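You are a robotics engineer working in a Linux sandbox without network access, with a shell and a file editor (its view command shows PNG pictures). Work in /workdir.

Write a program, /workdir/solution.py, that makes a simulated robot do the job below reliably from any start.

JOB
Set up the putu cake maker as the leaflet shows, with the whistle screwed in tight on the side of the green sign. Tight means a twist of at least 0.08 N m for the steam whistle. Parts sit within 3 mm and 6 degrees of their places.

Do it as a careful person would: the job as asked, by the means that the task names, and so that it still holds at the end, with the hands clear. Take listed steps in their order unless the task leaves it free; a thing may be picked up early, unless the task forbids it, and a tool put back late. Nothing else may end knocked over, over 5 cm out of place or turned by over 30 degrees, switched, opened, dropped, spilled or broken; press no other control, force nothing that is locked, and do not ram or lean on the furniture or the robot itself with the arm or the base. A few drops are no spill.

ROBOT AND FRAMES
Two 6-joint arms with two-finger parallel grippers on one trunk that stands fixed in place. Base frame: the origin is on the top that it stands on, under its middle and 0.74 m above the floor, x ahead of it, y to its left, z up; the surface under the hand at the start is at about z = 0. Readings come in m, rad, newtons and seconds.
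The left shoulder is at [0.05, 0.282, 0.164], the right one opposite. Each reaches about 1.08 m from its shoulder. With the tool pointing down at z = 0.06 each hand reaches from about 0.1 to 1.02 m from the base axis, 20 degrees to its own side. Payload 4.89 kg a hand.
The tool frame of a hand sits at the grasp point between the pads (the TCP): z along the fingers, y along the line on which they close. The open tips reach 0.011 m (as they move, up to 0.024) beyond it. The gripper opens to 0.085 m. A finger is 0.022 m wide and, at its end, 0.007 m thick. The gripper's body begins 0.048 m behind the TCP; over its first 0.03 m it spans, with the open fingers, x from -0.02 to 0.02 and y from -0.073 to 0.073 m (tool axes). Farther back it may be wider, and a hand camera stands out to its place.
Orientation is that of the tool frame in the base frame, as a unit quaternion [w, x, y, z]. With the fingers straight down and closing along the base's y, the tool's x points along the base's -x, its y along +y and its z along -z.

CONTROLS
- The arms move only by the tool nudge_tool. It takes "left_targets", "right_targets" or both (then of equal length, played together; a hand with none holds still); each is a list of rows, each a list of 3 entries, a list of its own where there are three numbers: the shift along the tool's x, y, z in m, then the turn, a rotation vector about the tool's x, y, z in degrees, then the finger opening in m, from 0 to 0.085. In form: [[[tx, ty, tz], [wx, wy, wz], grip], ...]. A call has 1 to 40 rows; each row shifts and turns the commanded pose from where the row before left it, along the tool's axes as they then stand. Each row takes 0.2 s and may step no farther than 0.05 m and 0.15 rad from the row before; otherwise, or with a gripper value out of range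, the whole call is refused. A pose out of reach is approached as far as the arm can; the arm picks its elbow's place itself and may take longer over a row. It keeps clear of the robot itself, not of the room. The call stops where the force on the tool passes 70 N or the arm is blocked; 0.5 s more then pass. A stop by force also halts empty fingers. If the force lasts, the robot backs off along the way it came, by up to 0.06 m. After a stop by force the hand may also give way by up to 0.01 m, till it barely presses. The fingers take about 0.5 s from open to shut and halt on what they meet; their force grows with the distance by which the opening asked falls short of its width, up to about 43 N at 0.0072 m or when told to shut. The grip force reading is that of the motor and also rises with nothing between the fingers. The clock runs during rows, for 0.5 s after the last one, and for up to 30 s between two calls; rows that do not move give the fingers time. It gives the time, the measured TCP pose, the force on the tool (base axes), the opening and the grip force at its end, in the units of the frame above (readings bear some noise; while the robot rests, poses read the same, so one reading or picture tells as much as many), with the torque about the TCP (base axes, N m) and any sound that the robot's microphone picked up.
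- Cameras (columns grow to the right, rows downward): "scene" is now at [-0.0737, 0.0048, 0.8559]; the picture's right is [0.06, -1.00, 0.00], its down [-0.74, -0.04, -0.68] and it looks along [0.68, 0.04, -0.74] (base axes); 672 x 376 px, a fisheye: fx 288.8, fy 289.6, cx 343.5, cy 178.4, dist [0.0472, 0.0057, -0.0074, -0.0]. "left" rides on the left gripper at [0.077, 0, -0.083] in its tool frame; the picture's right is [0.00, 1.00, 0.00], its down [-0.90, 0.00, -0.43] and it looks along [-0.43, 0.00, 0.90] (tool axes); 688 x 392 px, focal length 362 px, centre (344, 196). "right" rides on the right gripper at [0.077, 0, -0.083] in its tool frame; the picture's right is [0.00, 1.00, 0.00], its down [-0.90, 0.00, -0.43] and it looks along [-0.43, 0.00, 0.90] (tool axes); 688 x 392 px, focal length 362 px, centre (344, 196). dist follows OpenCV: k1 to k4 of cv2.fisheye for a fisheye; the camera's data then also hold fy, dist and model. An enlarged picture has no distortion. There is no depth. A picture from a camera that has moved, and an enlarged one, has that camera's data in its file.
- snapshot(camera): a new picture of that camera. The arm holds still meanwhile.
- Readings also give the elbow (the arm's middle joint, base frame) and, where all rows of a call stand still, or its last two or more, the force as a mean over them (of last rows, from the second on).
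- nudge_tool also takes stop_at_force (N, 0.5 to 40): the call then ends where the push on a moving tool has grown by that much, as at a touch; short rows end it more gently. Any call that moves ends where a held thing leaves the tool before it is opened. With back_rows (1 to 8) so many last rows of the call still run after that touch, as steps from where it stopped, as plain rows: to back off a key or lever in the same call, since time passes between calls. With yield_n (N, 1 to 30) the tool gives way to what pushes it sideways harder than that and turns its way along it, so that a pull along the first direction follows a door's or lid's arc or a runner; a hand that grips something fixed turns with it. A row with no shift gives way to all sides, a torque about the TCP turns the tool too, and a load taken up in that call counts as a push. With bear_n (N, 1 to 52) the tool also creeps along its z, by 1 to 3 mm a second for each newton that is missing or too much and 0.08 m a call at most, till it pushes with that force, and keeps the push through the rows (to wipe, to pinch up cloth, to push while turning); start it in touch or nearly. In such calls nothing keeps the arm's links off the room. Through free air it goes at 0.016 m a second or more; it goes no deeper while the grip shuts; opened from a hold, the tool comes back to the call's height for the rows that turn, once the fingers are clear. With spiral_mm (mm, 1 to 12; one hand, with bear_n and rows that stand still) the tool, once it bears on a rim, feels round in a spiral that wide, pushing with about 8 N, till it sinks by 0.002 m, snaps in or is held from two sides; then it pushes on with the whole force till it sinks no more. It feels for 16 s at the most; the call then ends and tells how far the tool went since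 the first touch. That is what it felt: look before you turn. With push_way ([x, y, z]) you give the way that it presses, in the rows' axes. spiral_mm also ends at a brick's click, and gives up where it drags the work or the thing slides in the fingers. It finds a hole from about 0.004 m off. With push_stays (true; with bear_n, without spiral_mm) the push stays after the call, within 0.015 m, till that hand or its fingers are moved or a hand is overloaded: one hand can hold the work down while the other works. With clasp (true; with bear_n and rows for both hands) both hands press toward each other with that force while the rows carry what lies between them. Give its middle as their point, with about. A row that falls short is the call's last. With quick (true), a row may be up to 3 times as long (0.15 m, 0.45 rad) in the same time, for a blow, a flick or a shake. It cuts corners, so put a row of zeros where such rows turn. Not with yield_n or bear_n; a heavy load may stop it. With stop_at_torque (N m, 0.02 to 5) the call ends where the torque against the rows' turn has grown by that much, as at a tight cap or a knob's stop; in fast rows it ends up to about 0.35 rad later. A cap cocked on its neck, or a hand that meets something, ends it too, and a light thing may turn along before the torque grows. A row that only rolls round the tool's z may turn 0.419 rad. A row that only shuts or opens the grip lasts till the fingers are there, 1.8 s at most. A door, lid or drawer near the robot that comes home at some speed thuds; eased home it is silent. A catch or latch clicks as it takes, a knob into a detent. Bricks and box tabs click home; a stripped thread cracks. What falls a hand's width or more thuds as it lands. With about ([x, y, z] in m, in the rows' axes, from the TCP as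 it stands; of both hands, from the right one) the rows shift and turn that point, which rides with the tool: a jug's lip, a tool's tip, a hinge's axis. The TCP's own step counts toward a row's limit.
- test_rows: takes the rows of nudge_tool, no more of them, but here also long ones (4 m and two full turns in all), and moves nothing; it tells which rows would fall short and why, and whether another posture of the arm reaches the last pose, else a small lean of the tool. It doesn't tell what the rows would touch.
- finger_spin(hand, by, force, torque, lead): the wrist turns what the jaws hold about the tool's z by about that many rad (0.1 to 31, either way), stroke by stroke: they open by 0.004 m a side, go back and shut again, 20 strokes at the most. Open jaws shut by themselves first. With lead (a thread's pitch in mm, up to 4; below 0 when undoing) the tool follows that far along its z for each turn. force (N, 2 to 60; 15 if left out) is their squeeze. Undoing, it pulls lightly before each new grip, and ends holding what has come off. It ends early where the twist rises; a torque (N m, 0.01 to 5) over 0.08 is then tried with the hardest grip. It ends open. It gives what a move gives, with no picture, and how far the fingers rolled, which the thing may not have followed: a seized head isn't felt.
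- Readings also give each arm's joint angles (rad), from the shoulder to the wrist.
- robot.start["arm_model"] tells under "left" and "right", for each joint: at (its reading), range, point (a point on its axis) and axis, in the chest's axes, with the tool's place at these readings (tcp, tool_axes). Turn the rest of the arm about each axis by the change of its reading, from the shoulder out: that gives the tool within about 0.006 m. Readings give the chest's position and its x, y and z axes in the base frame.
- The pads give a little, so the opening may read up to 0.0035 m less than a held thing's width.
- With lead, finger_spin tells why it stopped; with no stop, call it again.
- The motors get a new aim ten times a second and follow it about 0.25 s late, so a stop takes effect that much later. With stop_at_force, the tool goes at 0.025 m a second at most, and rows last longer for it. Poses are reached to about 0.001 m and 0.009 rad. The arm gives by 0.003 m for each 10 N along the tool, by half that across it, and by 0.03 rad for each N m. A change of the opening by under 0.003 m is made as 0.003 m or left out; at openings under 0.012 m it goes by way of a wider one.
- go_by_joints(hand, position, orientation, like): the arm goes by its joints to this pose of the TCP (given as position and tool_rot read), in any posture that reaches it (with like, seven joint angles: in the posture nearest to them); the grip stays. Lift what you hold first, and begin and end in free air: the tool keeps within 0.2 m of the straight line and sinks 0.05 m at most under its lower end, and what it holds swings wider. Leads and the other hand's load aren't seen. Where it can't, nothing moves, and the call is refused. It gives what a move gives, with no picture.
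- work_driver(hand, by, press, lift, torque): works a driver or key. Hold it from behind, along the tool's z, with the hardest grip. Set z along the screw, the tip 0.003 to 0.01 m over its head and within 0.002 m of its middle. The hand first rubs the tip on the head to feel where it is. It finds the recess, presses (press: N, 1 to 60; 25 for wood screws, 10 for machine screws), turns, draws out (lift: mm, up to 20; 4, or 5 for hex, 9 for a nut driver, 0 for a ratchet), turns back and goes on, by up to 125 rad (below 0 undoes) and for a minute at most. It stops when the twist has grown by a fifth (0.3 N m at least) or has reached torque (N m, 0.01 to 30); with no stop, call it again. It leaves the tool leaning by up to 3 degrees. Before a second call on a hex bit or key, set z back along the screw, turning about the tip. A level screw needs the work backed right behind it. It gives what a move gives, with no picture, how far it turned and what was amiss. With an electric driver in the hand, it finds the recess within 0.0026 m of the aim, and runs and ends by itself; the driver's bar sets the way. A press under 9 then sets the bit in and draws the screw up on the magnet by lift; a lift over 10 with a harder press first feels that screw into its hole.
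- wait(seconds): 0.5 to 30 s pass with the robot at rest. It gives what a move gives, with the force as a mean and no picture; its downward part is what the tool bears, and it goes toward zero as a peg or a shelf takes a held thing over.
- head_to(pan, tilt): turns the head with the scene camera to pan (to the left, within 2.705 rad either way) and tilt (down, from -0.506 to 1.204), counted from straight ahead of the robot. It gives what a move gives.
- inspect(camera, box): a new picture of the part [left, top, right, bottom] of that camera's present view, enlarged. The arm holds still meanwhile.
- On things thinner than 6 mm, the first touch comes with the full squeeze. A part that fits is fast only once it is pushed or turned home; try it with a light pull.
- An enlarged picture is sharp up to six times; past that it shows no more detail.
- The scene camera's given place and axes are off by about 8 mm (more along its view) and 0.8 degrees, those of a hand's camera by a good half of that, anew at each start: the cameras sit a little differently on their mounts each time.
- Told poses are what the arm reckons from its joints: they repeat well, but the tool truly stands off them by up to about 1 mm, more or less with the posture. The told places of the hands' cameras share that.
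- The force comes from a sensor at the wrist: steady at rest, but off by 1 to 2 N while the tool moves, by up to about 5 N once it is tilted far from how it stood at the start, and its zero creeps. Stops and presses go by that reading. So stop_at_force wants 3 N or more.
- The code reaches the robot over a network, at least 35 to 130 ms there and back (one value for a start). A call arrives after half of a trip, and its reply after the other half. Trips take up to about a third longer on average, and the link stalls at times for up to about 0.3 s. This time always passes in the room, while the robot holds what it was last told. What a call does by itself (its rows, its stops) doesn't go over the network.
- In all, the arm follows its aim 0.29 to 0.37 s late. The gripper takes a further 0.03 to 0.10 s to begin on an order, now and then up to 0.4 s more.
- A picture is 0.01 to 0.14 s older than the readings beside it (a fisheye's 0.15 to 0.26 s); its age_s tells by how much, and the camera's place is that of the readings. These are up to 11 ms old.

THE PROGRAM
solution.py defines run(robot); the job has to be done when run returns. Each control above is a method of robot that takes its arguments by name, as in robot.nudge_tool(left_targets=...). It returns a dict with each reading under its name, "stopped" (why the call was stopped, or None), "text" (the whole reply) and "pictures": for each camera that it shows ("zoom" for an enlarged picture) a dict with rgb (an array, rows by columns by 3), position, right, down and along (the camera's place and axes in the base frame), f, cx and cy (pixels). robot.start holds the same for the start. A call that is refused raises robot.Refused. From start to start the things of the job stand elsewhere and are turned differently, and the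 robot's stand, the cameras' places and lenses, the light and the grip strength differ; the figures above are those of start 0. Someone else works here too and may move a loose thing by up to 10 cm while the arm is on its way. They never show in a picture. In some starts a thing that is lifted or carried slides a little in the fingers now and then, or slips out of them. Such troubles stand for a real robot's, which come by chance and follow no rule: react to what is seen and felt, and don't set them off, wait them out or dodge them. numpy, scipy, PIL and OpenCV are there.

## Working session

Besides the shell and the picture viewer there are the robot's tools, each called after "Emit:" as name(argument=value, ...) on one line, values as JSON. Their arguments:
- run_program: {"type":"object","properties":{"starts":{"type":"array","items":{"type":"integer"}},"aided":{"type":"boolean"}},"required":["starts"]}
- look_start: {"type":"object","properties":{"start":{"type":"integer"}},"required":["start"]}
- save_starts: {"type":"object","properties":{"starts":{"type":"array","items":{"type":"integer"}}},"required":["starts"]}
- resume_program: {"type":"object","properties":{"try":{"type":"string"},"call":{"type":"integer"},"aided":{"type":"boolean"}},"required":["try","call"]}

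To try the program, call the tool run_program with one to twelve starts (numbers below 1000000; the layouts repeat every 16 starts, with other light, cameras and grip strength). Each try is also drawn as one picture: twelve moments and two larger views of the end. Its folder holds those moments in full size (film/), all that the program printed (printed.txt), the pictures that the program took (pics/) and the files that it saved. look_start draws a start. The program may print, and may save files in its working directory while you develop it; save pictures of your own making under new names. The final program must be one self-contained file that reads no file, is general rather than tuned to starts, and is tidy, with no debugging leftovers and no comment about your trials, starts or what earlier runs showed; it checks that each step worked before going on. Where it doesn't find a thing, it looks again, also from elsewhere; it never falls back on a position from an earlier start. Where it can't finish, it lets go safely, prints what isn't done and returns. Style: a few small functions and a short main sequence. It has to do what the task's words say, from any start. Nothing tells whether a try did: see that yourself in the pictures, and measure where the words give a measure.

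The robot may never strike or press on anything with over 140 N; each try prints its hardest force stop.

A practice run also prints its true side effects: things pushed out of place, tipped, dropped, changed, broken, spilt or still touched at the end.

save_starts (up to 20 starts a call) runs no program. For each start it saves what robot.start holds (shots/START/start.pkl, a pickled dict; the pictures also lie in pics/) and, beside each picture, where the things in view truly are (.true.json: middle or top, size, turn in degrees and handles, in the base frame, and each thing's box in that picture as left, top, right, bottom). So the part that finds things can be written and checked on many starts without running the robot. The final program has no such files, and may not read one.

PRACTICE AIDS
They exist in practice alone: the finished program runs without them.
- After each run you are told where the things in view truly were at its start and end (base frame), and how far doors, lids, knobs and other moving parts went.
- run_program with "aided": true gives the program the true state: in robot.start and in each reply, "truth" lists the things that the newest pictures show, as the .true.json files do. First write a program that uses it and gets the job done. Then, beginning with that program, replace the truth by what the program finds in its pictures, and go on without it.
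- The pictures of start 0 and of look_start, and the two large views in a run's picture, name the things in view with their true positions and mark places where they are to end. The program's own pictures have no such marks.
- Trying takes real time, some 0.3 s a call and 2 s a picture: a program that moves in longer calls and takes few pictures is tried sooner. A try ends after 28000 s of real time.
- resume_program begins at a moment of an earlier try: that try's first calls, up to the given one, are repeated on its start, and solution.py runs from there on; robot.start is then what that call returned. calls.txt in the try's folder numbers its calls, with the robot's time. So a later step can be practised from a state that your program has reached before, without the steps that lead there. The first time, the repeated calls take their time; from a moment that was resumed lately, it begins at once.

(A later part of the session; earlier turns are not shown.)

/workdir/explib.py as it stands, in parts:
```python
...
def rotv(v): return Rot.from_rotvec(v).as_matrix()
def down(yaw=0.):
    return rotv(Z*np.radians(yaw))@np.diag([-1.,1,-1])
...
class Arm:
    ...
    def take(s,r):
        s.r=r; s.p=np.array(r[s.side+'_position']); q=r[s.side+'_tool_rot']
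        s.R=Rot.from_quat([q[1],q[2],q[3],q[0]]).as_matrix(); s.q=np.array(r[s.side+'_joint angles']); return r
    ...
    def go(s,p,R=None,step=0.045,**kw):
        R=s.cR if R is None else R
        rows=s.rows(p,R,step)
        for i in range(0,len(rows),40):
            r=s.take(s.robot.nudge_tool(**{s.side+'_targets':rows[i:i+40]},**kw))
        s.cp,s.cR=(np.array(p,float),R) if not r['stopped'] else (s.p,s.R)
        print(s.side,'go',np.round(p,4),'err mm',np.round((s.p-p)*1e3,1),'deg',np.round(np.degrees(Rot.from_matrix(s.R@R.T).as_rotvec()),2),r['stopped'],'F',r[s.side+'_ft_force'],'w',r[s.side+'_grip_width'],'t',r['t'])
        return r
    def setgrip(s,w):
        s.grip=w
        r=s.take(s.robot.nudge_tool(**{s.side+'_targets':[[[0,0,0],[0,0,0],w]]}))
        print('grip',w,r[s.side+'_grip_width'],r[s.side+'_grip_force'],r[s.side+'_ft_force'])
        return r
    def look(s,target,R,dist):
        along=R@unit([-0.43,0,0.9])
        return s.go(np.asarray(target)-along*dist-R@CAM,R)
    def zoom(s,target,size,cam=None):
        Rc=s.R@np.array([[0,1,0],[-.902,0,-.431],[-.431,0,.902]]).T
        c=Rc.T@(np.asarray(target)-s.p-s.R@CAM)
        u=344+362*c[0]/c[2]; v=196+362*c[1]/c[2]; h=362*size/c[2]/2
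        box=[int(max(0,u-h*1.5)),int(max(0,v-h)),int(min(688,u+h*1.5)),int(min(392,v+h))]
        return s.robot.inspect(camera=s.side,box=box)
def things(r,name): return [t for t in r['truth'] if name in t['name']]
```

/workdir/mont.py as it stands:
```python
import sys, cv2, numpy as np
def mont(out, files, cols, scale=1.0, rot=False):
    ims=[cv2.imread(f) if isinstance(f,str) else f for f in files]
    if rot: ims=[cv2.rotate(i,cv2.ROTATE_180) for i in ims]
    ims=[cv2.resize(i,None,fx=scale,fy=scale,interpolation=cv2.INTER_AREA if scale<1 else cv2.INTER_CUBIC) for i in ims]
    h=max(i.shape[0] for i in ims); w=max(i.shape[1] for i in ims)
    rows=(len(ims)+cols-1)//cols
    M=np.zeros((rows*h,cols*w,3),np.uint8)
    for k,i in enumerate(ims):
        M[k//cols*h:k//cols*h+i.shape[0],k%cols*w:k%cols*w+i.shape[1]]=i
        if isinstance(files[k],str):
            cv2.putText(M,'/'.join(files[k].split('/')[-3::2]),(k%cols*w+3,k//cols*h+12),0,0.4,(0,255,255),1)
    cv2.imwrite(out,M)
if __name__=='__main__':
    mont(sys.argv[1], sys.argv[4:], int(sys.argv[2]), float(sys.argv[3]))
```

Emit:
run_program(starts=[0], aided=true)

```text
start 0: the program ran to its end; ended at 50 s after 45 calls; force stops 0; side effects: none; picture: runs/004_start0/film.png
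truly, at the start (base frame, m): putu boiler middle [0.212, -0.15, 0.05], turned -81.0 degrees; boiler lid middle [0.533, -0.195, 0.028], turned 169.0 degrees; steam nozzle middle [0.225, 0.22, 0.032], turned 123.0 degrees; brass strainer middle [0.171, 0.08, 0.02], turned 179.0 degrees; putu bamboo mould middle [0.217, -0.458, 0.042], turned 60.0 degrees; steam nozzle middle [0.31, 0.075, 0.034], turned -90.0 degrees; brass strainer middle [0.441, 0.01, 0.023], turned 136.0 degrees; putu bamboo mould middle [0.338, -0.379, 0.042], turned 151.0 degrees; steam nozzle middle [0.381, 0.116, 0.032], turned -113.0 degrees; brass strainer middle [0.448, 0.142, 0.023], turned -84.0 degrees; putu bamboo mould middle [0.327, -0.495, 0.042], turned 39.0 degrees; steam nozzle middle [0.359, 0.232, 0.032], turned -22.0 degrees; brass strainer middle [0.457, 0.247, 0.023], turned -89.0 degrees; putu bamboo mould middle [0.498, -0.402, 0.042], turned -146.0 degrees; steam whistle middle [0.31, -0.44, 0.049], turned -90.0 degrees; putu cake maker leaflet middle [0.635, 0.11, 0.133], turned -90.0 degrees
truly, at the end (base frame, m): putu boiler middle [0.212, -0.15, 0.05], turned -81.0 degrees; boiler lid middle [0.533, -0.195, 0.028], turned 169.0 degrees; steam nozzle middle [0.225, 0.22, 0.032], turned 123.0 degrees; brass strainer middle [0.171, 0.08, 0.02], turned 179.0 degrees; putu bamboo mould middle [0.217, -0.458, 0.042], turned 60.0 degrees; steam nozzle middle [0.31, 0.075, 0.034], turned -90.0 degrees; brass strainer middle [0.441, 0.01, 0.023], turned 136.0 degrees; putu bamboo mould middle [0.338, -0.379, 0.042], turned 151.0 degrees; steam nozzle middle [0.381, 0.116, 0.032], turned -113.0 degrees; brass strainer middle [0.448, 0.142, 0.023], turned -84.0 degrees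; putu bamboo mould middle [0.327, -0.495, 0.042], turned 39.0 degrees; steam nozzle middle [0.359, 0.232, 0.032], turned -23.0 degrees; brass strainer middle [0.457, 0.246, 0.023], turned -89.0 degrees; putu bamboo mould middle [0.498, -0.402, 0.042], turned -146.0 degrees; steam whistle middle [0.31, -0.44, 0.049], turned -90.0 degrees; putu cake maker leaflet middle [0.635, 0.11, 0.133], turned -90.0 degrees
.8] w 0.0851 t 5.5
taken dict_keys(['right'])
left go [0.3498 0.232  0.1275] err mm [-0.5  0.  -0.5] deg [ 0.11 -0.11  0.11] None F [0.3, 0.4, 0.4] w 0.0851 t 7.4
left go [0.359 0.232 0.12 ] err mm [-0.4  0.3 -0.1] deg [0.   0.   0.11] None F [-0.6, 0.5, 0.1] w 0.0851 t 8.3
left go [0.359 0.232 0.053] err mm [-0.1  0.1  0.3] deg [0.11 0.   0.11] None F [-0.1, 0.0, 0.9] w 0.0851 t 9.3
grip 0 0.0448 43.0 [-0.5, 0.3, 3.7]
left go [0.359 0.232 0.2  ] err mm [-0.7  0.4 -0.2] deg [0.11 0.   0.11] None F [-0.1, 0.6, -0.3] w 0.0448 t 12.8
left go [0.42 0.03 0.33] err mm [ 0. -1.  0.] deg [0.11 0.   0.11] None F [0.2, 0.5, -0.7] w 0.0448 t 14.6
left go [0.42 0.03 0.33] err mm [0.  0.6 0. ] deg [-0.13 -0.1  -0.05] None F [-0.3, -0.1, -2.9] w 0.0448 t 17.8
left go [0.359 0.232 0.2  ] err mm [0.7 0.4 0.7] deg [ 0.11  0.   -0.11] None F [-0.1, -0.3, -0.1] w 0.0448 t 21.0
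left go [0.359 0.232 0.054] err mm [ 0.6 -0.3  0.7] deg [0.11 0.   0.  ] None F [-0.4, 0.5, 0.2] w 0.0448 t 22.4
grip 0.085 0.0851 0.1 [-0.2, 0.4, 0.3]
left go [0.359 0.232 0.15 ] err mm [ 0.2 -0.1  0.9] deg [ 0.   -0.11  0.  ] None F [0.4, -0.1, 0.3] w 0.0851 t 24.9
left go [0.4478 0.247  0.1275] err mm [ 1.1 -0.4  0.5] deg [0.11 0.23 0.  ] None F [-0.4, 0.2, 0.0] w 0.0851 t 26.1
left go [0.457 0.247 0.12 ] err mm [0.5 0.1 0.2] deg [0.11 0.   0.  ] None F [-1.0, 0.0, 0.3] w 0.0851 t 27.1
left go [0.457 0.247 0.036] err mm [0.1 0.  0.5] deg [0.11 0.11 0.  ] None F [-0.1, 0.5, 0.8] w 0.0851 t 28.3
grip 0 0.0269 42.0 [-0.8, 0.3, 5.1]
left go [0.457 0.247 0.2  ] err mm [-0.3  0.1  0.3] deg [0.11 0.   0.  ] None F [-0.1, 0.5, 0.0] w 0.0269 t 31.7
left go [0.42 0.03 0.33] err mm [-0.4 -0.7  0.4] deg [0.11 0.   0.  ] None F [-0.2, 0.4, 0.1] w 0.0269 t 33.6
left go [0.42 0.03 0.33] err mm [-0.1 -0.2  0.5] deg [-0.13  0.1   0.05] None F [-0.6, 0.5, -2.3] w 0.0269 t 36.7
left go [0.457 0.247 0.2  ] err mm [ 0.1 -0.3  0.8] deg [ 0.11  0.23 -0.11] None F [-0.2, 0.1, 0.0] w 0.0269 t 39.9
left go [0.457 0.247 0.037] err mm [ 0.3 -0.7  1.6] deg [ 0.11 -0.11  0.  ] None F [-0.2, 0.0, 0.5] w 0.0269 t 41.4
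grip 0.085 0.0851 0.0 [-0.2, 0.2, 0.9]
left go [0.457 0.247 0.15 ] err mm [ 0.  -0.6  1.3] deg [ 0.11 -0.23  0.  ] None F [0.1, 0.4, -0.1] w 0.0851 t 43.9
left go [0.42 0.03 0.33] err mm [-0.5 -0.6  0.6] deg [ 0.23 -0.11  0.  ] None F [-0.3, 0.5, -0.3] w 0.0851 t 46.1
grip 0.05 0.0504 0.1 [-0.4, 0.4, -0.1]
left go [0.42 0.03 0.33] err mm [ 0.2 -0.7  0.3] deg [ 0.    0.16 -0.08] None F [0.2, 0.2, 0.4] w 0.0504 t 50.3
```

```bash
cd /workdir; D=$(ls -d runs/* | tail -1); ls $D/pics/*.png; python3 mont.py v/a.png 3 0.75 $(ls $D/pics/*.png | tail -n +4)
```

```text
runs/004_start0/pics/000_left.png
runs/004_start0/pics/000_right.png
runs/004_start0/pics/000_scene.png
runs/004_start0/pics/004_right.png
runs/004_start0/pics/006_zoom.png
runs/004_start0/pics/009_left.png
runs/004_start0/pics/012_left.png
runs/004_start0/pics/015_right.png
runs/004_start0/pics/016_zoom.png
runs/004_start0/pics/019_zoom.png
runs/004_start0/pics/020_right.png
runs/004_start0/pics/027_zoom.png
runs/004_start0/pics/030_left.png
runs/004_start0/pics/033_left.png
runs/004_start0/pics/036_right.png
runs/004_start0/pics/037_zoom.png
runs/004_start0/pics/040_zoom.png
runs/004_start0/pics/041_right.png
runs/004_start0/pics/048_right.png
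runs/004_start0/pics/050_right.png
runs/004_start0/pics/053_right.png
```

View /workdir/v/a.png

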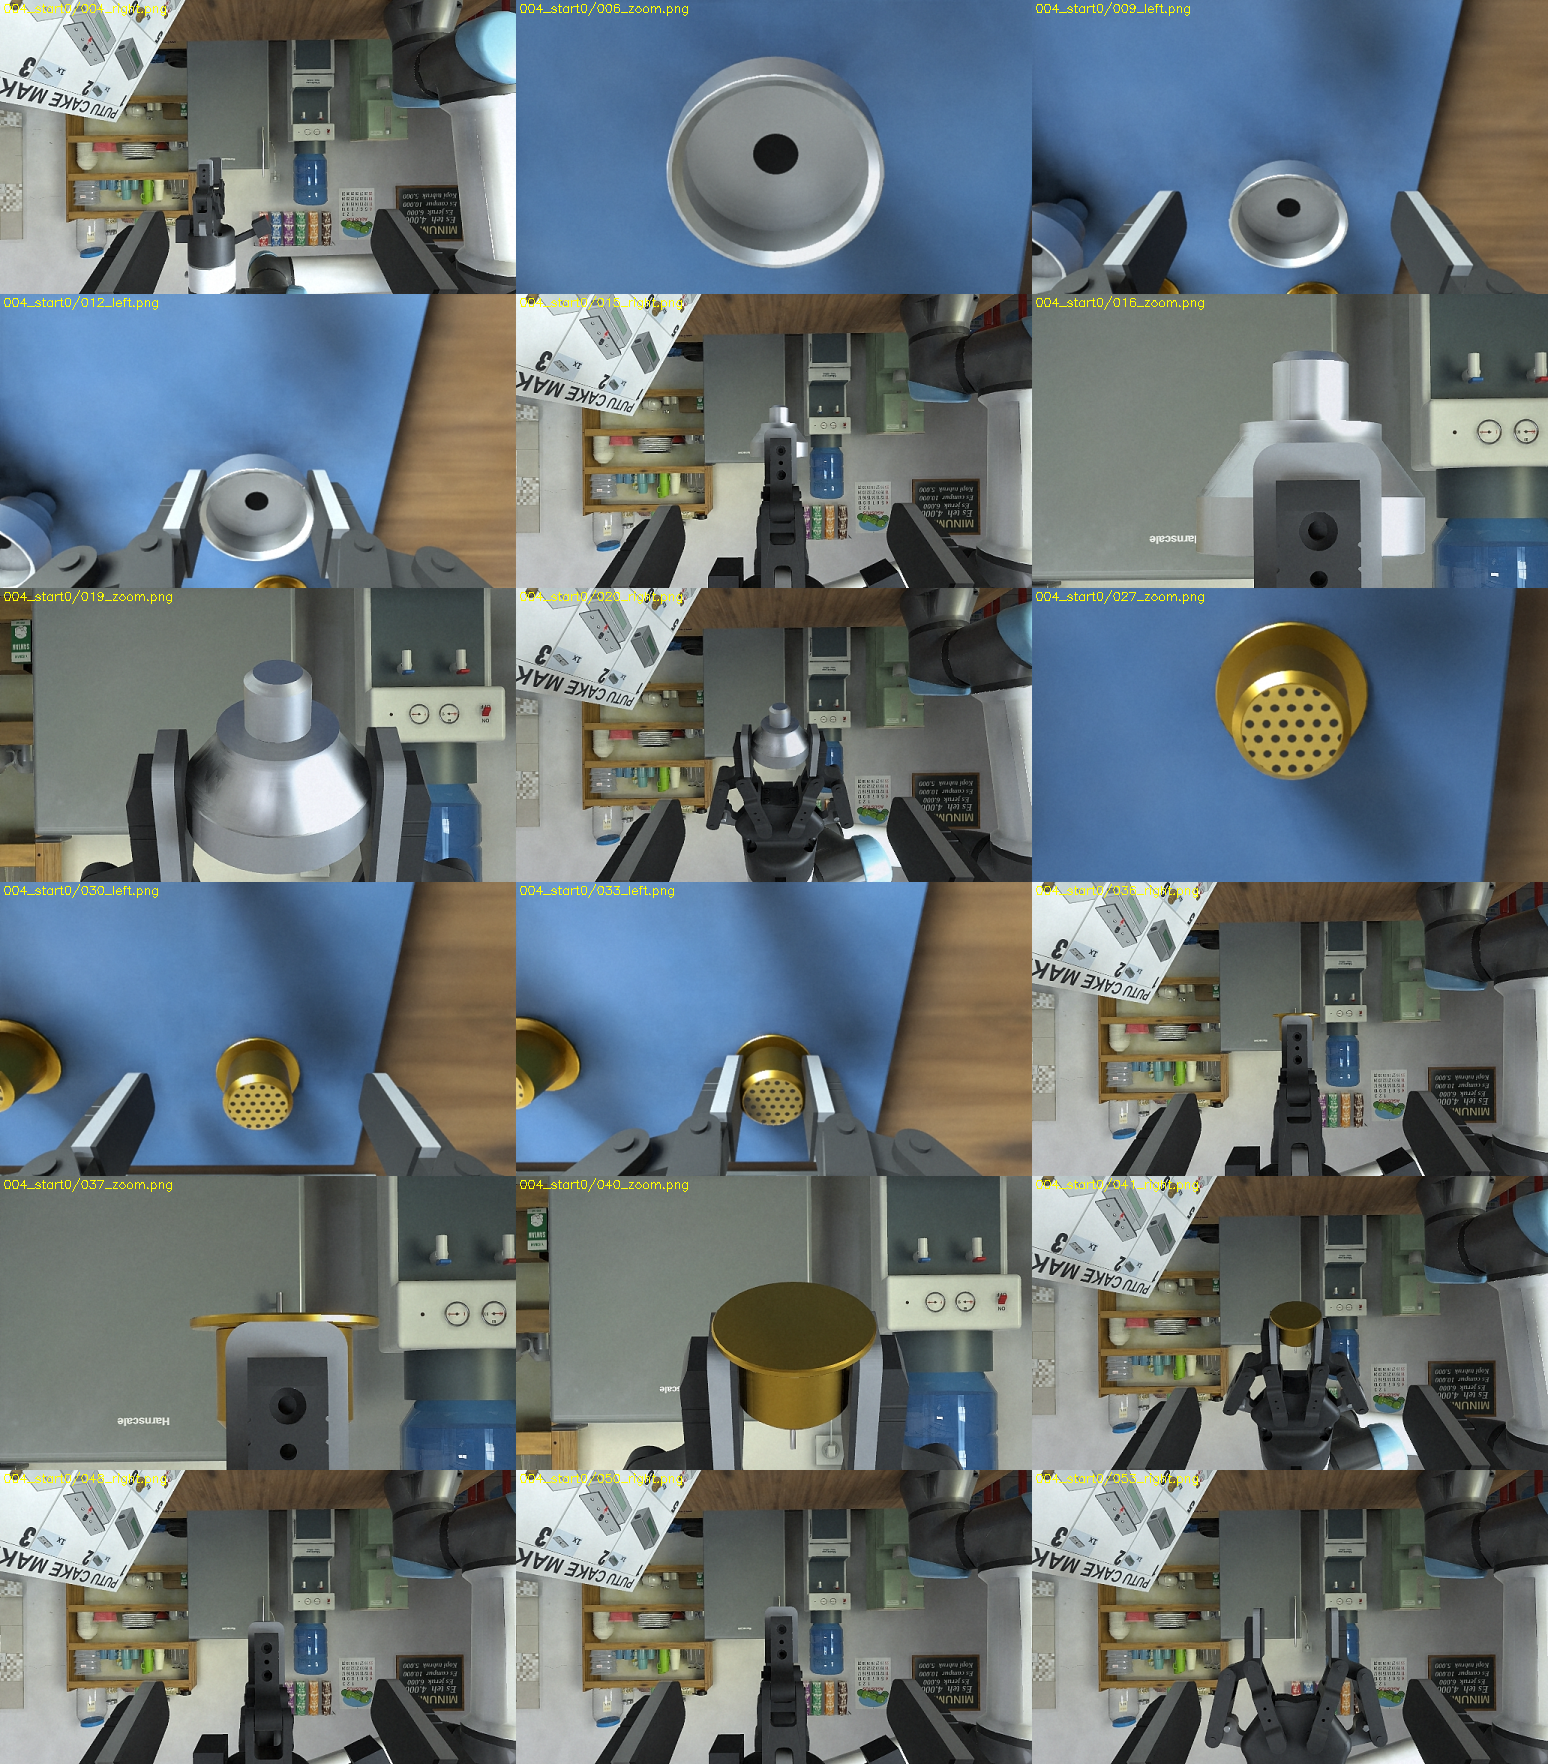

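```bash
cd /workdir; cat > body.py <<'EOF'
def side(a, yaw, pitch=0): return rotv(Z*np.radians(yaw))@rotv([0,-np.radians(64.5+pitch),0])@down(0)
def run(robot):
    L=Arm(robot,'left'); R=Arm(robot,'right')
    spot=np.array([0.40,-0.1,0.33])
    L.go([0.40,0.25,0.38],down(-90))
    L.look(spot-[0,0,0.02],side(R,-90),0.22)
    for name,p,z in (('mould',[0.338,-0.379],0.075),('whistle',[0.31,-0.44],0.075)):
        R.go([*p,0.2],down(-90))
        R.look([*p,0.05],down(-90),0.2); R.zoom([*p,0.05],0.09)
        R.go([*p,0.14],down(-90)); R.setgrip(0.06); R.go([*p,z]); 
        R.setgrip(0); robot.snapshot(camera='right'); R.go([*p,0.2]); 
        if name=='whistle': R.zoom([*p,0.03],0.06)
        R.go(spot)
        L.zoom(spot-[0,0,0.03],0.08)
        R.go([*p,0.2],down(-90)); R.go([*p,z+0.001]); R.setgrip(0.06); R.go([*p,0.2])
    R.setgrip(0.085)
    p=[0.212,-0.15,0.087]
    R.look(p,down(9),0.3); robot.snapshot(camera='right'); R.zoom([0.28,-0.27,0.087],0.06)
    p=[0.533,-0.195]
    R.look([*p,0.03],down(79),0.25); robot.snapshot(camera='right'); R.zoom([*p,0.03],0.07)
    R.go([*p,0.15],down(79)); R.go([*p,0.048]); R.setgrip(0); robot.snapshot(camera='right');R.go([*p,0.2]); R.go(spot+[0,-0.05,0.02],down(79))
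    robot.snapshot(camera='left')
    R.go(spot+[0,-0.05,0.02],rotv([np.radians(35),0,0])@down(79))
    robot.snapshot(camera='left'); L.zoom(spot+[0,-0.02,0.01],0.08); L.zoom(spot+[0.12,-0.02,0.01],0.08)
    R.go(spot+[0,-0.05,0.02],down(79)); L.zoom(spot+[0.11,-0.02,0.0],0.06)
EOF
cat explib.py body.py > solution.py
```

```text
(no output)
```

Emit:
run_program(starts=[0], aided=true)

```text
start 0: the program ran to its end; ended at 57 s after 53 calls; force stops 0; side effects: putu lid is still touched; picture: runs/005_start0/film.png
truly, at the start (base frame, m): putu boiler middle [0.212, -0.15, 0.05], turned -81.0 degrees; boiler lid middle [0.533, -0.195, 0.028], turned 169.0 degrees; steam nozzle middle [0.225, 0.22, 0.032], turned 123.0 degrees; brass strainer middle [0.171, 0.08, 0.02], turned 179.0 degrees; putu bamboo mould middle [0.217, -0.458, 0.042], turned 60.0 degrees; steam nozzle middle [0.31, 0.075, 0.034], turned -90.0 degrees; brass strainer middle [0.441, 0.01, 0.023], turned 136.0 degrees; putu bamboo mould middle [0.338, -0.379, 0.042], turned 151.0 degrees; steam nozzle middle [0.381, 0.116, 0.032], turned -113.0 degrees; brass strainer middle [0.448, 0.142, 0.023], turned -84.0 degrees; putu bamboo mould middle [0.327, -0.495, 0.042], turned 39.0 degrees; steam nozzle middle [0.359, 0.232, 0.032], turned -22.0 degrees; brass strainer middle [0.457, 0.247, 0.023], turned -89.0 degrees; putu bamboo mould middle [0.498, -0.402, 0.042], turned -146.0 degrees; steam whistle middle [0.31, -0.44, 0.049], turned -90.0 degrees; putu cake maker leaflet middle [0.635, 0.11, 0.133], turned -90.0 degrees
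truly, at the end (base frame, m): putu boiler middle [0.212, -0.15, 0.05], turned -81.0 degrees; boiler lid middle [0.4, -0.15, 0.329], turned 170.0 degrees; steam nozzle middle [0.225, 0.22, 0.032], turned 123.0 degrees; brass strainer middle [0.171, 0.08, 0.02], turned 179.0 degrees; putu bamboo mould middle [0.217, -0.458, 0.042], turned 60.0 degrees; steam nozzle middle [0.31, 0.075, 0.034], turned -90.0 degrees; brass strainer middle [0.441, 0.01, 0.023], turned 136.0 degrees; putu bamboo mould middle [0.337, -0.379, 0.042], turned 151.0 degrees; steam nozzle middle [0.381, 0.116, 0.032], turned -113.0 degrees; brass strainer middle [0.448, 0.142, 0.023], turned -84.0 degrees; putu bamboo mould middle [0.327, -0.495, 0.042], turned 39.0 degrees; steam nozzle middle [0.359, 0.232, 0.032], turned -22.0 degrees; brass strainer middle [0.457, 0.247, 0.023], turned -89.0 degrees; putu bamboo mould middle [0.498, -0.402, 0.042], turned -146.0 degrees; steam whistle middle [0.309, -0.441, 0.049], turned -90.0 degrees; blue work board middle [0.349, -0.13, 0.014], turned -90.0 degrees
.  0. -0.] None F [0.6, -0.3, 0.4] w 0.0371 t 19.2
right go [ 0.338 -0.379  0.076] err mm [-0.1  0.5 -0.2] deg [-0.16 -0.   -0.  ] None F [0.3, -0.7, -0.1] w 0.0371 t 20.5
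grip 0.06 0.06 0.1 [0.6, -0.5, 0.1]
right go [ 0.338 -0.379  0.2  ] err mm [-0.6  0.2  0.3] deg [-0.08 -0.24 -0.  ] None F [-0.2, -0.7, -0.3] w 0.06 t 22.8
right go [ 0.31 -0.44  0.2 ] err mm [-0.1  0.4 -0.1] deg [ 0.08 -0.24 -0.  ] None F [0.3, 0.2, 0.2] w 0.06 t 23.8
right go [ 0.31   -0.4308  0.1475] err mm [-0.2 -0.  -0.3] deg [ 0.  0. -0.] None F [0.4, -0.7, 0.0] w 0.06 t 24.8
right go [ 0.31 -0.44  0.14] err mm [ 0.3  0.2 -0.7] deg [ 0.  0. -0.] None F [0.3, -0.6, 0.0] w 0.06 t 25.8
grip 0.06 0.06 0.0 [0.0, -0.4, 0.3]
right go [ 0.31  -0.44   0.075] err mm [-0.4  0.8 -0.7] deg [-0.    0.16 -0.  ] None F [0.3, -0.5, 0.0] w 0.06 t 27.7
grip 0 0.0189 43.1 [0.5, -0.2, 0.5]
right go [ 0.31 -0.44  0.2 ] err mm [ 0.1  0.9 -0.6] deg [-0.16 -0.   -0.  ] None F [0.2, 0.0, -0.6] w 0.0189 t 30.2
right go [ 0.4  -0.1   0.33] err mm [-0.1  0.1 -0.8] deg [ 0.  0. -0.] None F [0.4, -0.6, -0.7] w 0.0189 t 32.9
right go [ 0.31 -0.44  0.2 ] err mm [ 0.1  1.  -0.5] deg [-0.16 -0.   -0.  ] None F [0.5, -0.1, -0.7] w 0.0189 t 35.5
right go [ 0.31  -0.44   0.076] err mm [-0.3  0.4 -0.2] deg [ 0.  0. -0.] None F [0.2, -0.5, 0.0] w 0.0189 t 37.0
grip 0.06 0.06 0.1 [0.4, -0.2, 0.4]
right go [ 0.31 -0.44  0.2 ] err mm [ 0.1  0.5 -0.4] deg [-0.16 -0.16 -0.  ] None F [-0.5, 0.1, 0.0] w 0.06 t 39.4
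grip 0.085 0.0851 0.1 [-0.2, 0.3, -0.1]
right go [ 0.1603 -0.1582  0.2747] err mm [ 0.2  0.8 -0.3] deg [-0.12  0.11  0.06] None F [0.2, -0.4, 0.1] w 0.0851 t 43.7
right go [ 0.5271 -0.2252  0.1726] err mm [ 0.9  0.4 -0.6] deg [ 0.16 -0.02  0.13] None F [-0.3, -0.3, 0.1] w 0.0851 t 46.5
right go [ 0.533 -0.195  0.15 ] err mm [ 0.2  1.  -0.3] deg [ 0.07 -0.09  0.13] None F [-0.1, -0.2, 0.2] w 0.0851 t 47.4
right go [ 0.533 -0.195  0.048] err mm [ 0.9  0.8 -0.1] deg [0.09 0.07 0.13] None F [0.2, -0.2, 0.0] w 0.0851 t 48.7
grip 0 0.0221 42.7 [0.0, -0.6, 3.5]
right go [ 0.533 -0.195  0.2  ] err mm [ 0.4  1.  -0.7] deg [-0.06  0.25  0.13] None F [0.5, -0.2, -3.2] w 0.0221 t 51.6
right go [ 0.4  -0.15  0.35] err mm [ 0.2  0.7 -0.3] deg [0.02 0.16 0.13] None F [0.4, -0.7, -2.9] w 0.0221 t 53.3
right go [ 0.4  -0.15  0.35] err mm [ 0.5  0.6 -0.2] deg [-0.18 -0.07  0.34] None F [0.8, 0.4, -3.2] w 0.0221 t 55.0
right go [ 0.4  -0.15  0.35] err mm [ 0.6  0.6 -0.3] deg [-0.09 -0.07 -0.03] None F [0.1, -0.3, -3.0] w 0.0221 t 56.9
```

```bash
cd /workdir; D=$(ls -d runs/* | tail -1); grep grip $D/printed.txt; python3 mont.py v/a.png 3 0.75 $(ls $D/pics/*.png | tail -n +4)
```

```text
grip 0.06 0.06 0.1 [-0.1, -0.2, 0.0]
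grip 0 0.0371 42.5 [-1.4, 0.2, 2.9]
grip 0.06 0.06 0.1 [0.6, -0.5, 0.1]
grip 0.06 0.06 0.0 [0.0, -0.4, 0.3]
grip 0 0.0189 43.1 [0.5, -0.2, 0.5]
grip 0.06 0.06 0.1 [0.4, -0.2, 0.4]
grip 0.085 0.0851 0.1 [-0.2, 0.3, -0.1]
grip 0 0.0221 42.7 [0.0, -0.6, 3.5]
```

View /workdir/v/a.png

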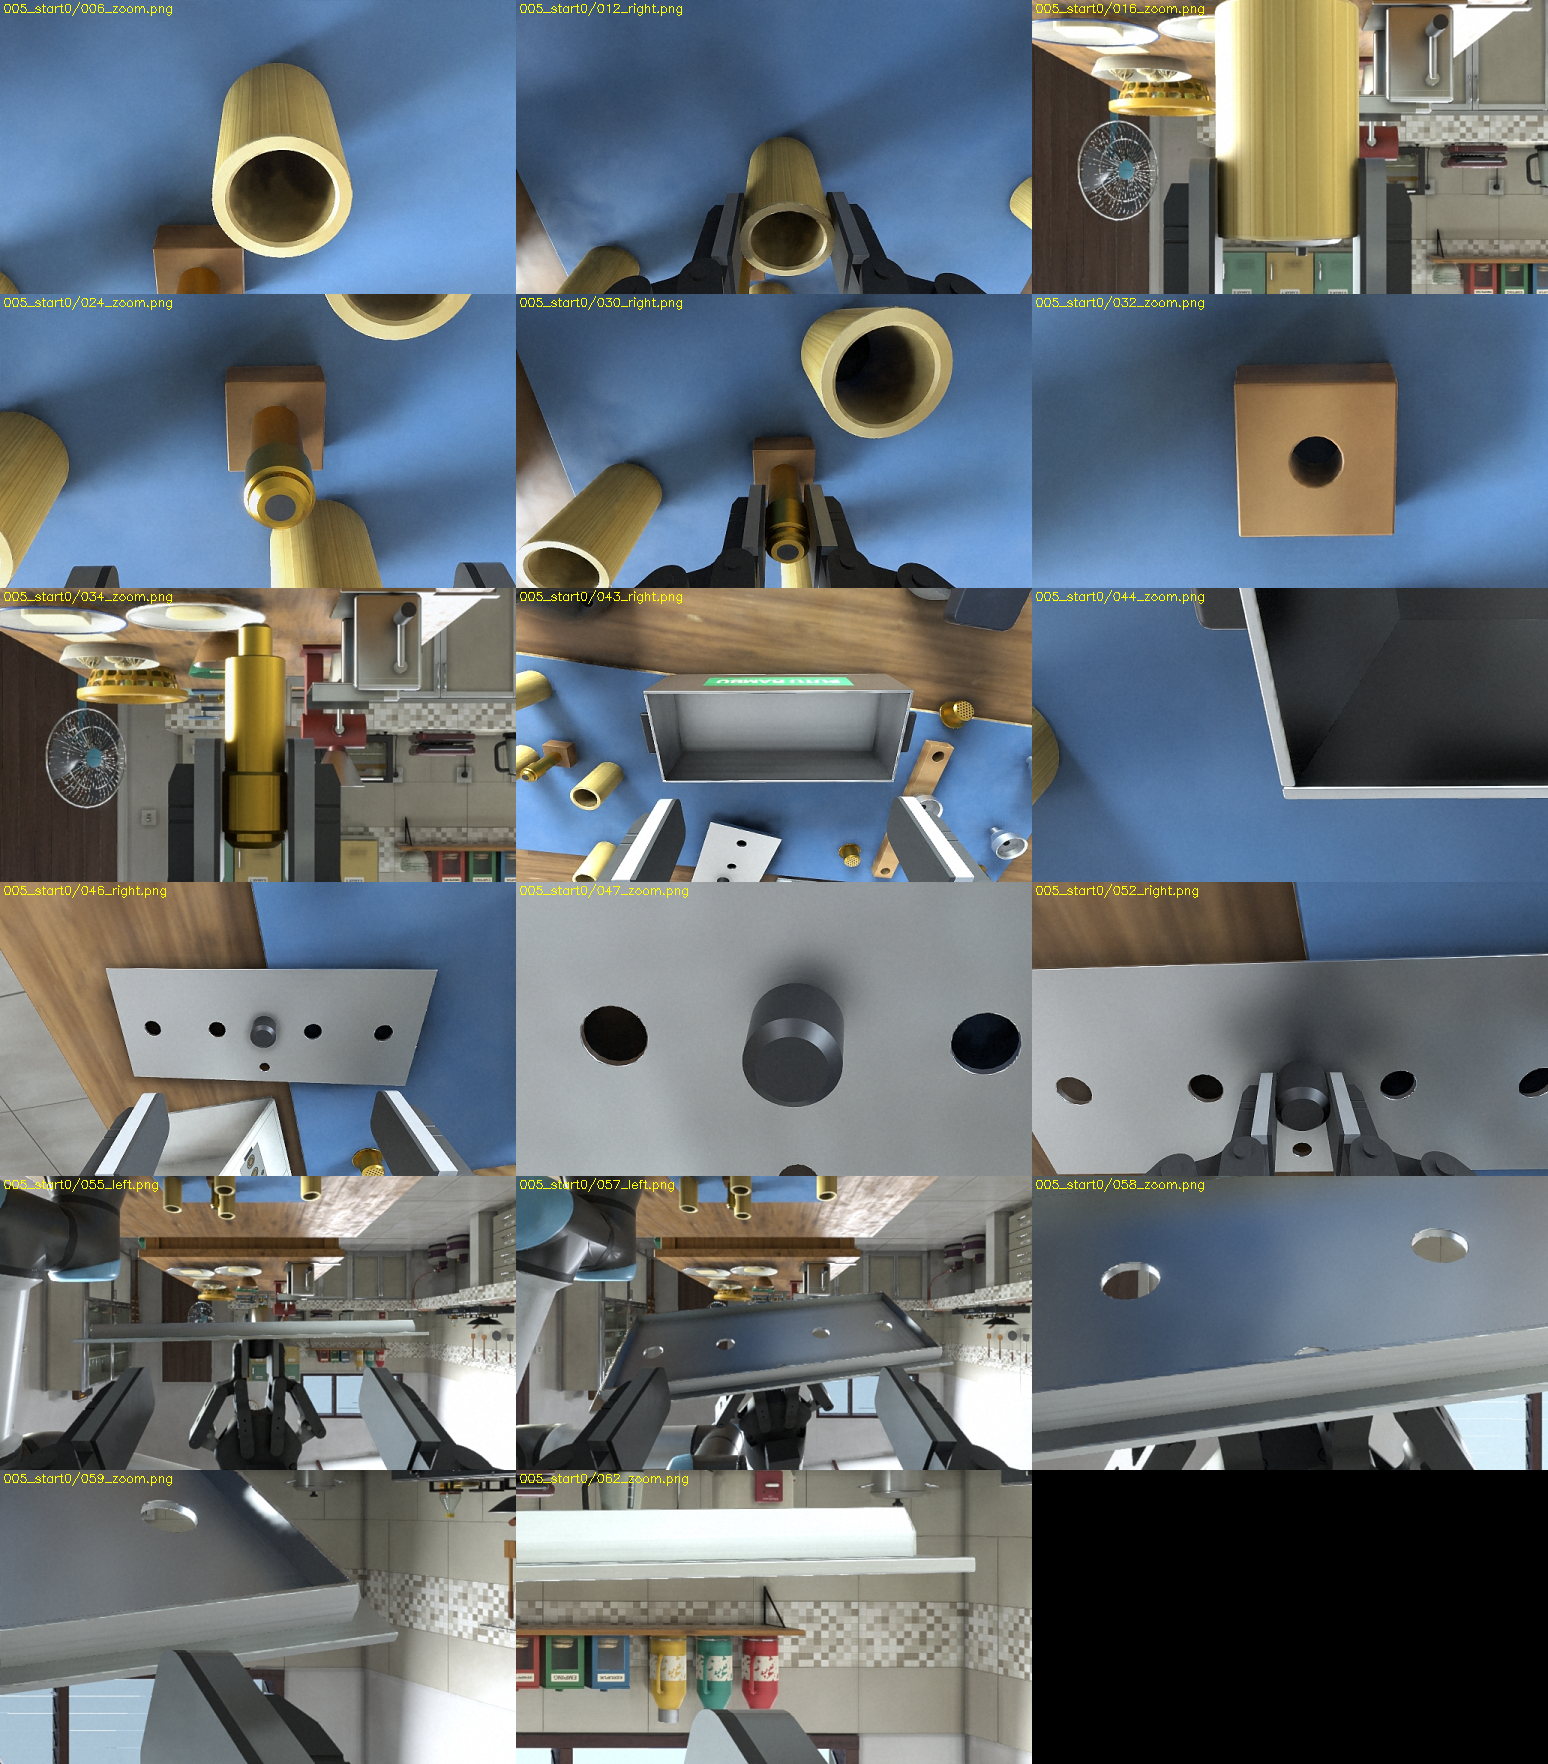

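```bash
cd /workdir; cat runs/005_start0/pics/{034,016,062,047}_zoom.json; echo; cat runs/004_start0/pics/{016,037}_zoom.json; python3 - <<'EOF'
import cv2,numpy as np
from mont import mont
def grid(f,box,s):
    im=cv2.imread(f)[box[1]:box[3],box[0]:box[2]]
    im=cv2.resize(im,None,fx=s,fy=s,interpolation=cv2.INTER_CUBIC)
    for x in range((box[0]//20+1)*20,box[2],20):
        X=int((x-box[0]+.5)*s); cv2.line(im,(X,0),(X,8),(0,0,255),1); cv2.putText(im,str(x),(X-10,18),0,0.33,(0,0,255),1)
    for y in range((box[1]//20+1)*20,box[3],20):
        Y=int((y-box[1]+.5)*s); cv2.line(im,(0,Y),(8,Y),(0,0,255),1); cv2.putText(im,str(y),(9,Y+4),0,0.33,(0,0,255),1)
    return im
a=grid('runs/005_start0/pics/034_zoom.png',(220,30,460,370),2.2)
b=grid('runs/004_start0/pics/016_zoom.png',(200,50,550,380),2.2)
cv2.imwrite('v/a.png',np.hstack([a[:720],b[:720]]))
EOF
```

```text
{"position": [0.3996, 0.1213, 0.3104], "right": [1.0, -0.003, -0.0008], "down": [0.0008, -0.0036, 1.0], "along": [-0.003, -1.0, -0.0036], "f": 1075.2, "cx": 339.5, "cy": 243.5, "age_s": 0.033}{"position": [0.3996, 0.1213, 0.3105], "right": [1.0, -0.0029, -0.0008], "down": [0.0008, -0.0038, 1.0], "along": [-0.003, -1.0, -0.0038], "f": 1075.2, "cx": 339.5, "cy": 243.5, "age_s": 0.036}{"position": [0.3996, 0.1212, 0.3104], "right": [1.0, -0.0031, -0.0008], "down": [0.0008, -0.0038, 1.0], "along": [-0.0031, -1.0, -0.0038], "f": 1559.6, "cx": -375.4, "cy": 64.6, "age_s": 0.046}{"position": [0.5133, -0.3006, 0.255], "right": [-0.9821, 0.1885, -0.0017], "down": [0.169, 0.8846, 0.4347], "along": [0.0836, 0.4266, -0.9005], "f": 1405.2, "cx": 342.1, "cy": 201.8, "age_s": 0.052}
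{"position": [0.4199, -0.1899, 0.3204], "right": [-1.0, 0.0011, -0.002], "down": [-0.002, -0.0, 1.0], "along": [0.0011, 1.0, 0.0], "f": 1433.6, "cx": 346.0, "cy": 265.3, "age_s": 0.026}{"position": [0.4199, -0.19, 0.3204], "right": [-1.0, 0.0009, -0.0022], "down": [-0.0022, -0.0, 1.0], "along": [0.0009, 1.0, 0.0], "f": 1433.6, "cx": 346.0, "cy": 265.3, "age_s": 0.049}
```

View /workdir/v/a.png

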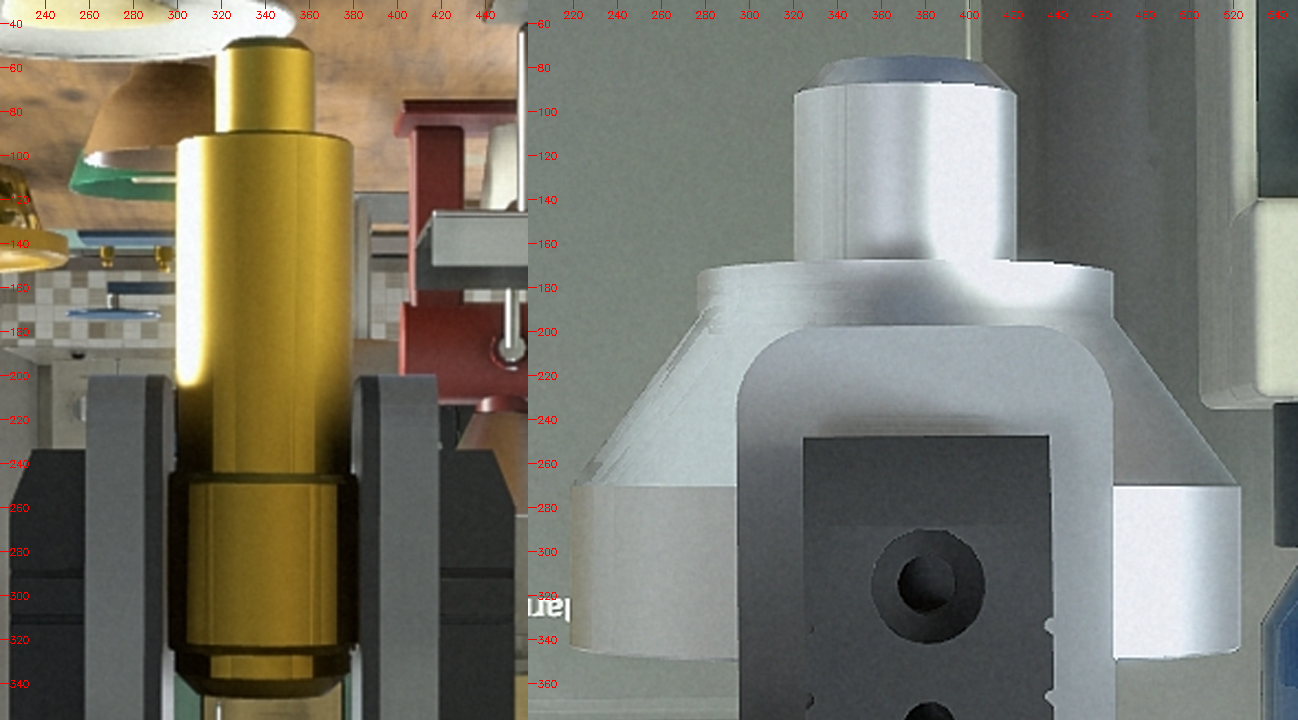

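```bash
cd /workdir; python3 - <<'EOF'
import cv2,numpy as np,json,pickle
im=cv2.imread('runs/005_start0/pics/046_right.png'); g=cv2.cvtColor(im,cv2.COLOR_BGR2GRAY)
c=np.array([[106,968-882],[437,969-882],[405,1085-882],[135,1076-882]],np.float32)/0.75
c=cv2.cornerSubPix(g,c.reshape(-1,1,2).copy(),(4,4),(-1,-1),(3,50,0.01)).reshape(-1,2); print(c)
S=5
dst=np.array([[-137,-57],[137,-57],[137,57],[-137,57]],np.float32)*S+[700,300]
H=cv2.getPerspectiveTransform(c,dst.astype(np.float32))
w=cv2.warpPerspective(g,H,(1400,600),flags=cv2.INTER_CUBIC)
n,l,st,ce=cv2.connectedComponentsWithStats((w<80).astype(np.uint8))
for i in range(1,n):
    if st[i,4]>500: print((ce[i]-[700,300])/S, st[i,2:4]/S)
for s in range(16):
    st=pickle.load(open(f'shots/{s}/start.pkl','rb'))
    from scipy.spatial.transform import Rotation as Rot
    out=[]
    for h in ('left','right'):
        p=st['pictures'][h]; q=st[h+'_tool_rot']; R=Rot.from_quat([q[1],q[2],q[3],q[0]]).as_matrix()
        out+= [p['f'],p['cx'],p['cy'],np.round(R.T@(p['position']-np.array(st[h+'_position'])),4),np.round(R.T@p['along'],3)]
    print(s,*out,st['pictures']['scene']['f'])
print(st['pictures']['scene'].keys())
EOF
```

```text
[[140.37103 114.46146]
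 [583.64594 116.3977 ]
 [539.44885 271.45435]
 [178.94165 258.9476 ]]
[32.34237981 -1.26831331] [276.8 120. ]
[-138.4859734    -0.67992745] [ 2.8 94. ]
[-1.32167063  2.59646254] [23.8 32.6]
[-105.91729622   -0.1117738 ] [15.6 15.6]
[-44.14824376  -0.11036818] [16.  15.6]
[43.83175534 -0.12840385] [16. 16.]
[ 1.05942376e+02 -9.26017263e-02] [16.2 16. ]
[-0.09025192 39.85695509] [10.2 10. ]
0 362.0 344.0 196.0 [ 0.0775  0.0005 -0.0832] [-0.432  0.001  0.902] 362.0 344.0 196.0 [ 0.0766  0.0002 -0.0832] [-0.431  0.001  0.902] 288.8
1 362.0 344.0 196.0 [ 0.0761  0.0008 -0.0835] [-0.43  -0.     0.903] 362.0 344.0 196.0 [ 0.077  -0.0003 -0.083 ] [-0.431  0.001  0.902] 288.8
2 362.0 344.0 196.0 [ 0.0756 -0.0002 -0.083 ] [-0.43   0.001  0.903] 362.0 344.0 196.0 [ 0.0771  0.     -0.0833] [-0.43   0.001  0.903] 288.8
3 362.0 344.0 196.0 [ 0.0781 -0.0008 -0.0835] [-0.43   0.     0.903] 362.0 344.0 196.0 [ 0.077   0.0004 -0.0834] [-0.431 -0.     0.903] 288.8
4 362.0 344.0 196.0 [ 0.0776 -0.0008 -0.0833] [-0.43   0.     0.903] 362.0 344.0 196.0 [ 0.077  -0.0001 -0.0833] [-0.431  0.001  0.903] 288.8
5 362.0 344.0 196.0 [ 0.0776  0.0008 -0.0834] [-0.429 -0.001  0.903] 362.0 344.0 196.0 [ 0.0767  0.0001 -0.083 ] [-0.43  -0.002  0.903] 288.8
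6 362.0 344.0 196.0 [ 0.0753  0.0006 -0.0777] [-0.432 -0.     0.902] 362.0 344.0 196.0 [ 0.0768  0.     -0.0829] [-0.432  0.001  0.902] 288.8
7 362.0 344.0 196.0 [ 0.0758  0.0011 -0.0836] [-0.431  0.     0.902] 362.0 344.0 196.0 [ 0.0765 -0.0002 -0.0831] [-0.431 -0.     0.902] 288.8
8 362.0 344.0 196.0 [ 0.0777 -0.0006 -0.0836] [-0.43  -0.001  0.903] 362.0 344.0 196.0 [ 0.0768  0.0001 -0.0831] [-0.43  -0.     0.903] 288.8
9 362.0 344.0 196.0 [ 0.0777  0.0001 -0.0834] [-0.431 -0.     0.902] 362.0 344.0 196.0 [ 0.0769 -0.0001 -0.0836] [-0.43  -0.     0.903] 288.8
10 362.0 344.0 196.0 [ 0.0755 -0.0004 -0.0836] [-0.432 -0.001  0.902] 362.0 344.0 196.0 [ 0.0772 -0.0002 -0.0832] [-0.432 -0.001  0.902] 288.8
11 362.0 344.0 196.0 [ 0.0759  0.0004 -0.0836] [-0.43   0.001  0.903] 362.0 344.0 196.0 [ 0.0768  0.     -0.0833] [-0.43   0.001  0.903] 288.8
12 362.0 344.0 196.0 [ 0.0775  0.0009 -0.0832] [-0.431 -0.     0.902] 362.0 344.0 196.0 [ 0.0766  0.     -0.0833] [-0.43  -0.001  0.903] 288.8
13 362.0 344.0 196.0 [ 0.076  -0.0011 -0.0838] [-0.43   0.     0.903] 362.0 344.0 196.0 [ 0.077  -0.0001 -0.0831] [-0.43   0.001  0.903] 288.8
14 362.0 344.0 196.0 [ 0.0775  0.0001 -0.0833] [-0.43  -0.001  0.903] 362.0 344.0 196.0 [ 0.0767  0.0003 -0.0831] [-0.431 -0.002  0.903] 288.8
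15 362.0 344.0 196.0 [ 0.0775 -0.0005 -0.0835] [-0.429 -0.     0.903] 362.0 344.0 196.0 [ 0.0767  0.0007 -0.0832] [-0.429 -0.002  0.904] 288.8
dict_keys(['position', 'right', 'down', 'along', 'f', 'cx', 'cy', 'fy', 'dist', 'model', 'age_s', 'rgb'])
```

```bash
cd /workdir; cat > body.py <<'EOF'
def brief(r,side):
    keys=[k for k in r if k not in ('text','truth','pictures') and not k.startswith(('left_','right_','chest','head'))]
    print('   ',{k:r[k] for k in keys}, r[side+'_position'], r[side+'_ft_force'], r[side+'_ft_torque'], r[side+'_grip_width'])
def tr(robot,cam,name):
    r=robot.snapshot(camera=cam); print([(t['centre'],t['tilt'],t['yaw']) for t in things(r,name)])
def run(robot):
    L=Arm(robot,'left'); R=Arm(robot,'right')
    L.go([0.40,0.35,0.35],down(0))
    p=[0.43,-0.13]
    R.go([*p,0.15],down(0)); R.setgrip(0.05); R.go([*p,0.052]); R.setgrip(0); R.go([*p,0.145]); R.go([0.275,-0.13,0.145]); robot.snapshot(camera='right')
    r=R.go([0.275,-0.13,0.10],stop_at_force=6); brief(r,'right')
    R.setgrip(0.05); R.go([0.275,-0.13,0.2]); tr(robot,'right','lid')
    p=[0.295,-0.44]
    R.go([*p,0.2],down(-60)); R.go([*p,0.082]); R.setgrip(0); R.go([*p,0.2]); R.go([0.235,-0.13,0.2],down(0)); R.go([0.235,-0.13,0.16]); robot.snapshot(camera='right')
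    r=R.go([0.235,-0.13,0.135],stop_at_force=4); brief(r,'right'); tr(robot,'right','whistle')
    r=R.take(robot.nudge_tool(right_targets=[[[0,0,0],[0,0,0],0]]*3,bear_n=8,spiral_mm=3)); brief(r,'right'); tr(robot,'right','whistle')
    for i in range(3):
        r=R.take(robot.finger_spin(hand='right',by=6.28,force=20,torque=0.12,lead=1.5)); brief(r,'right'); tr(robot,'right','whistle')
EOF
cat explib.py body.py > solution.py
```

```text
(no output)
```

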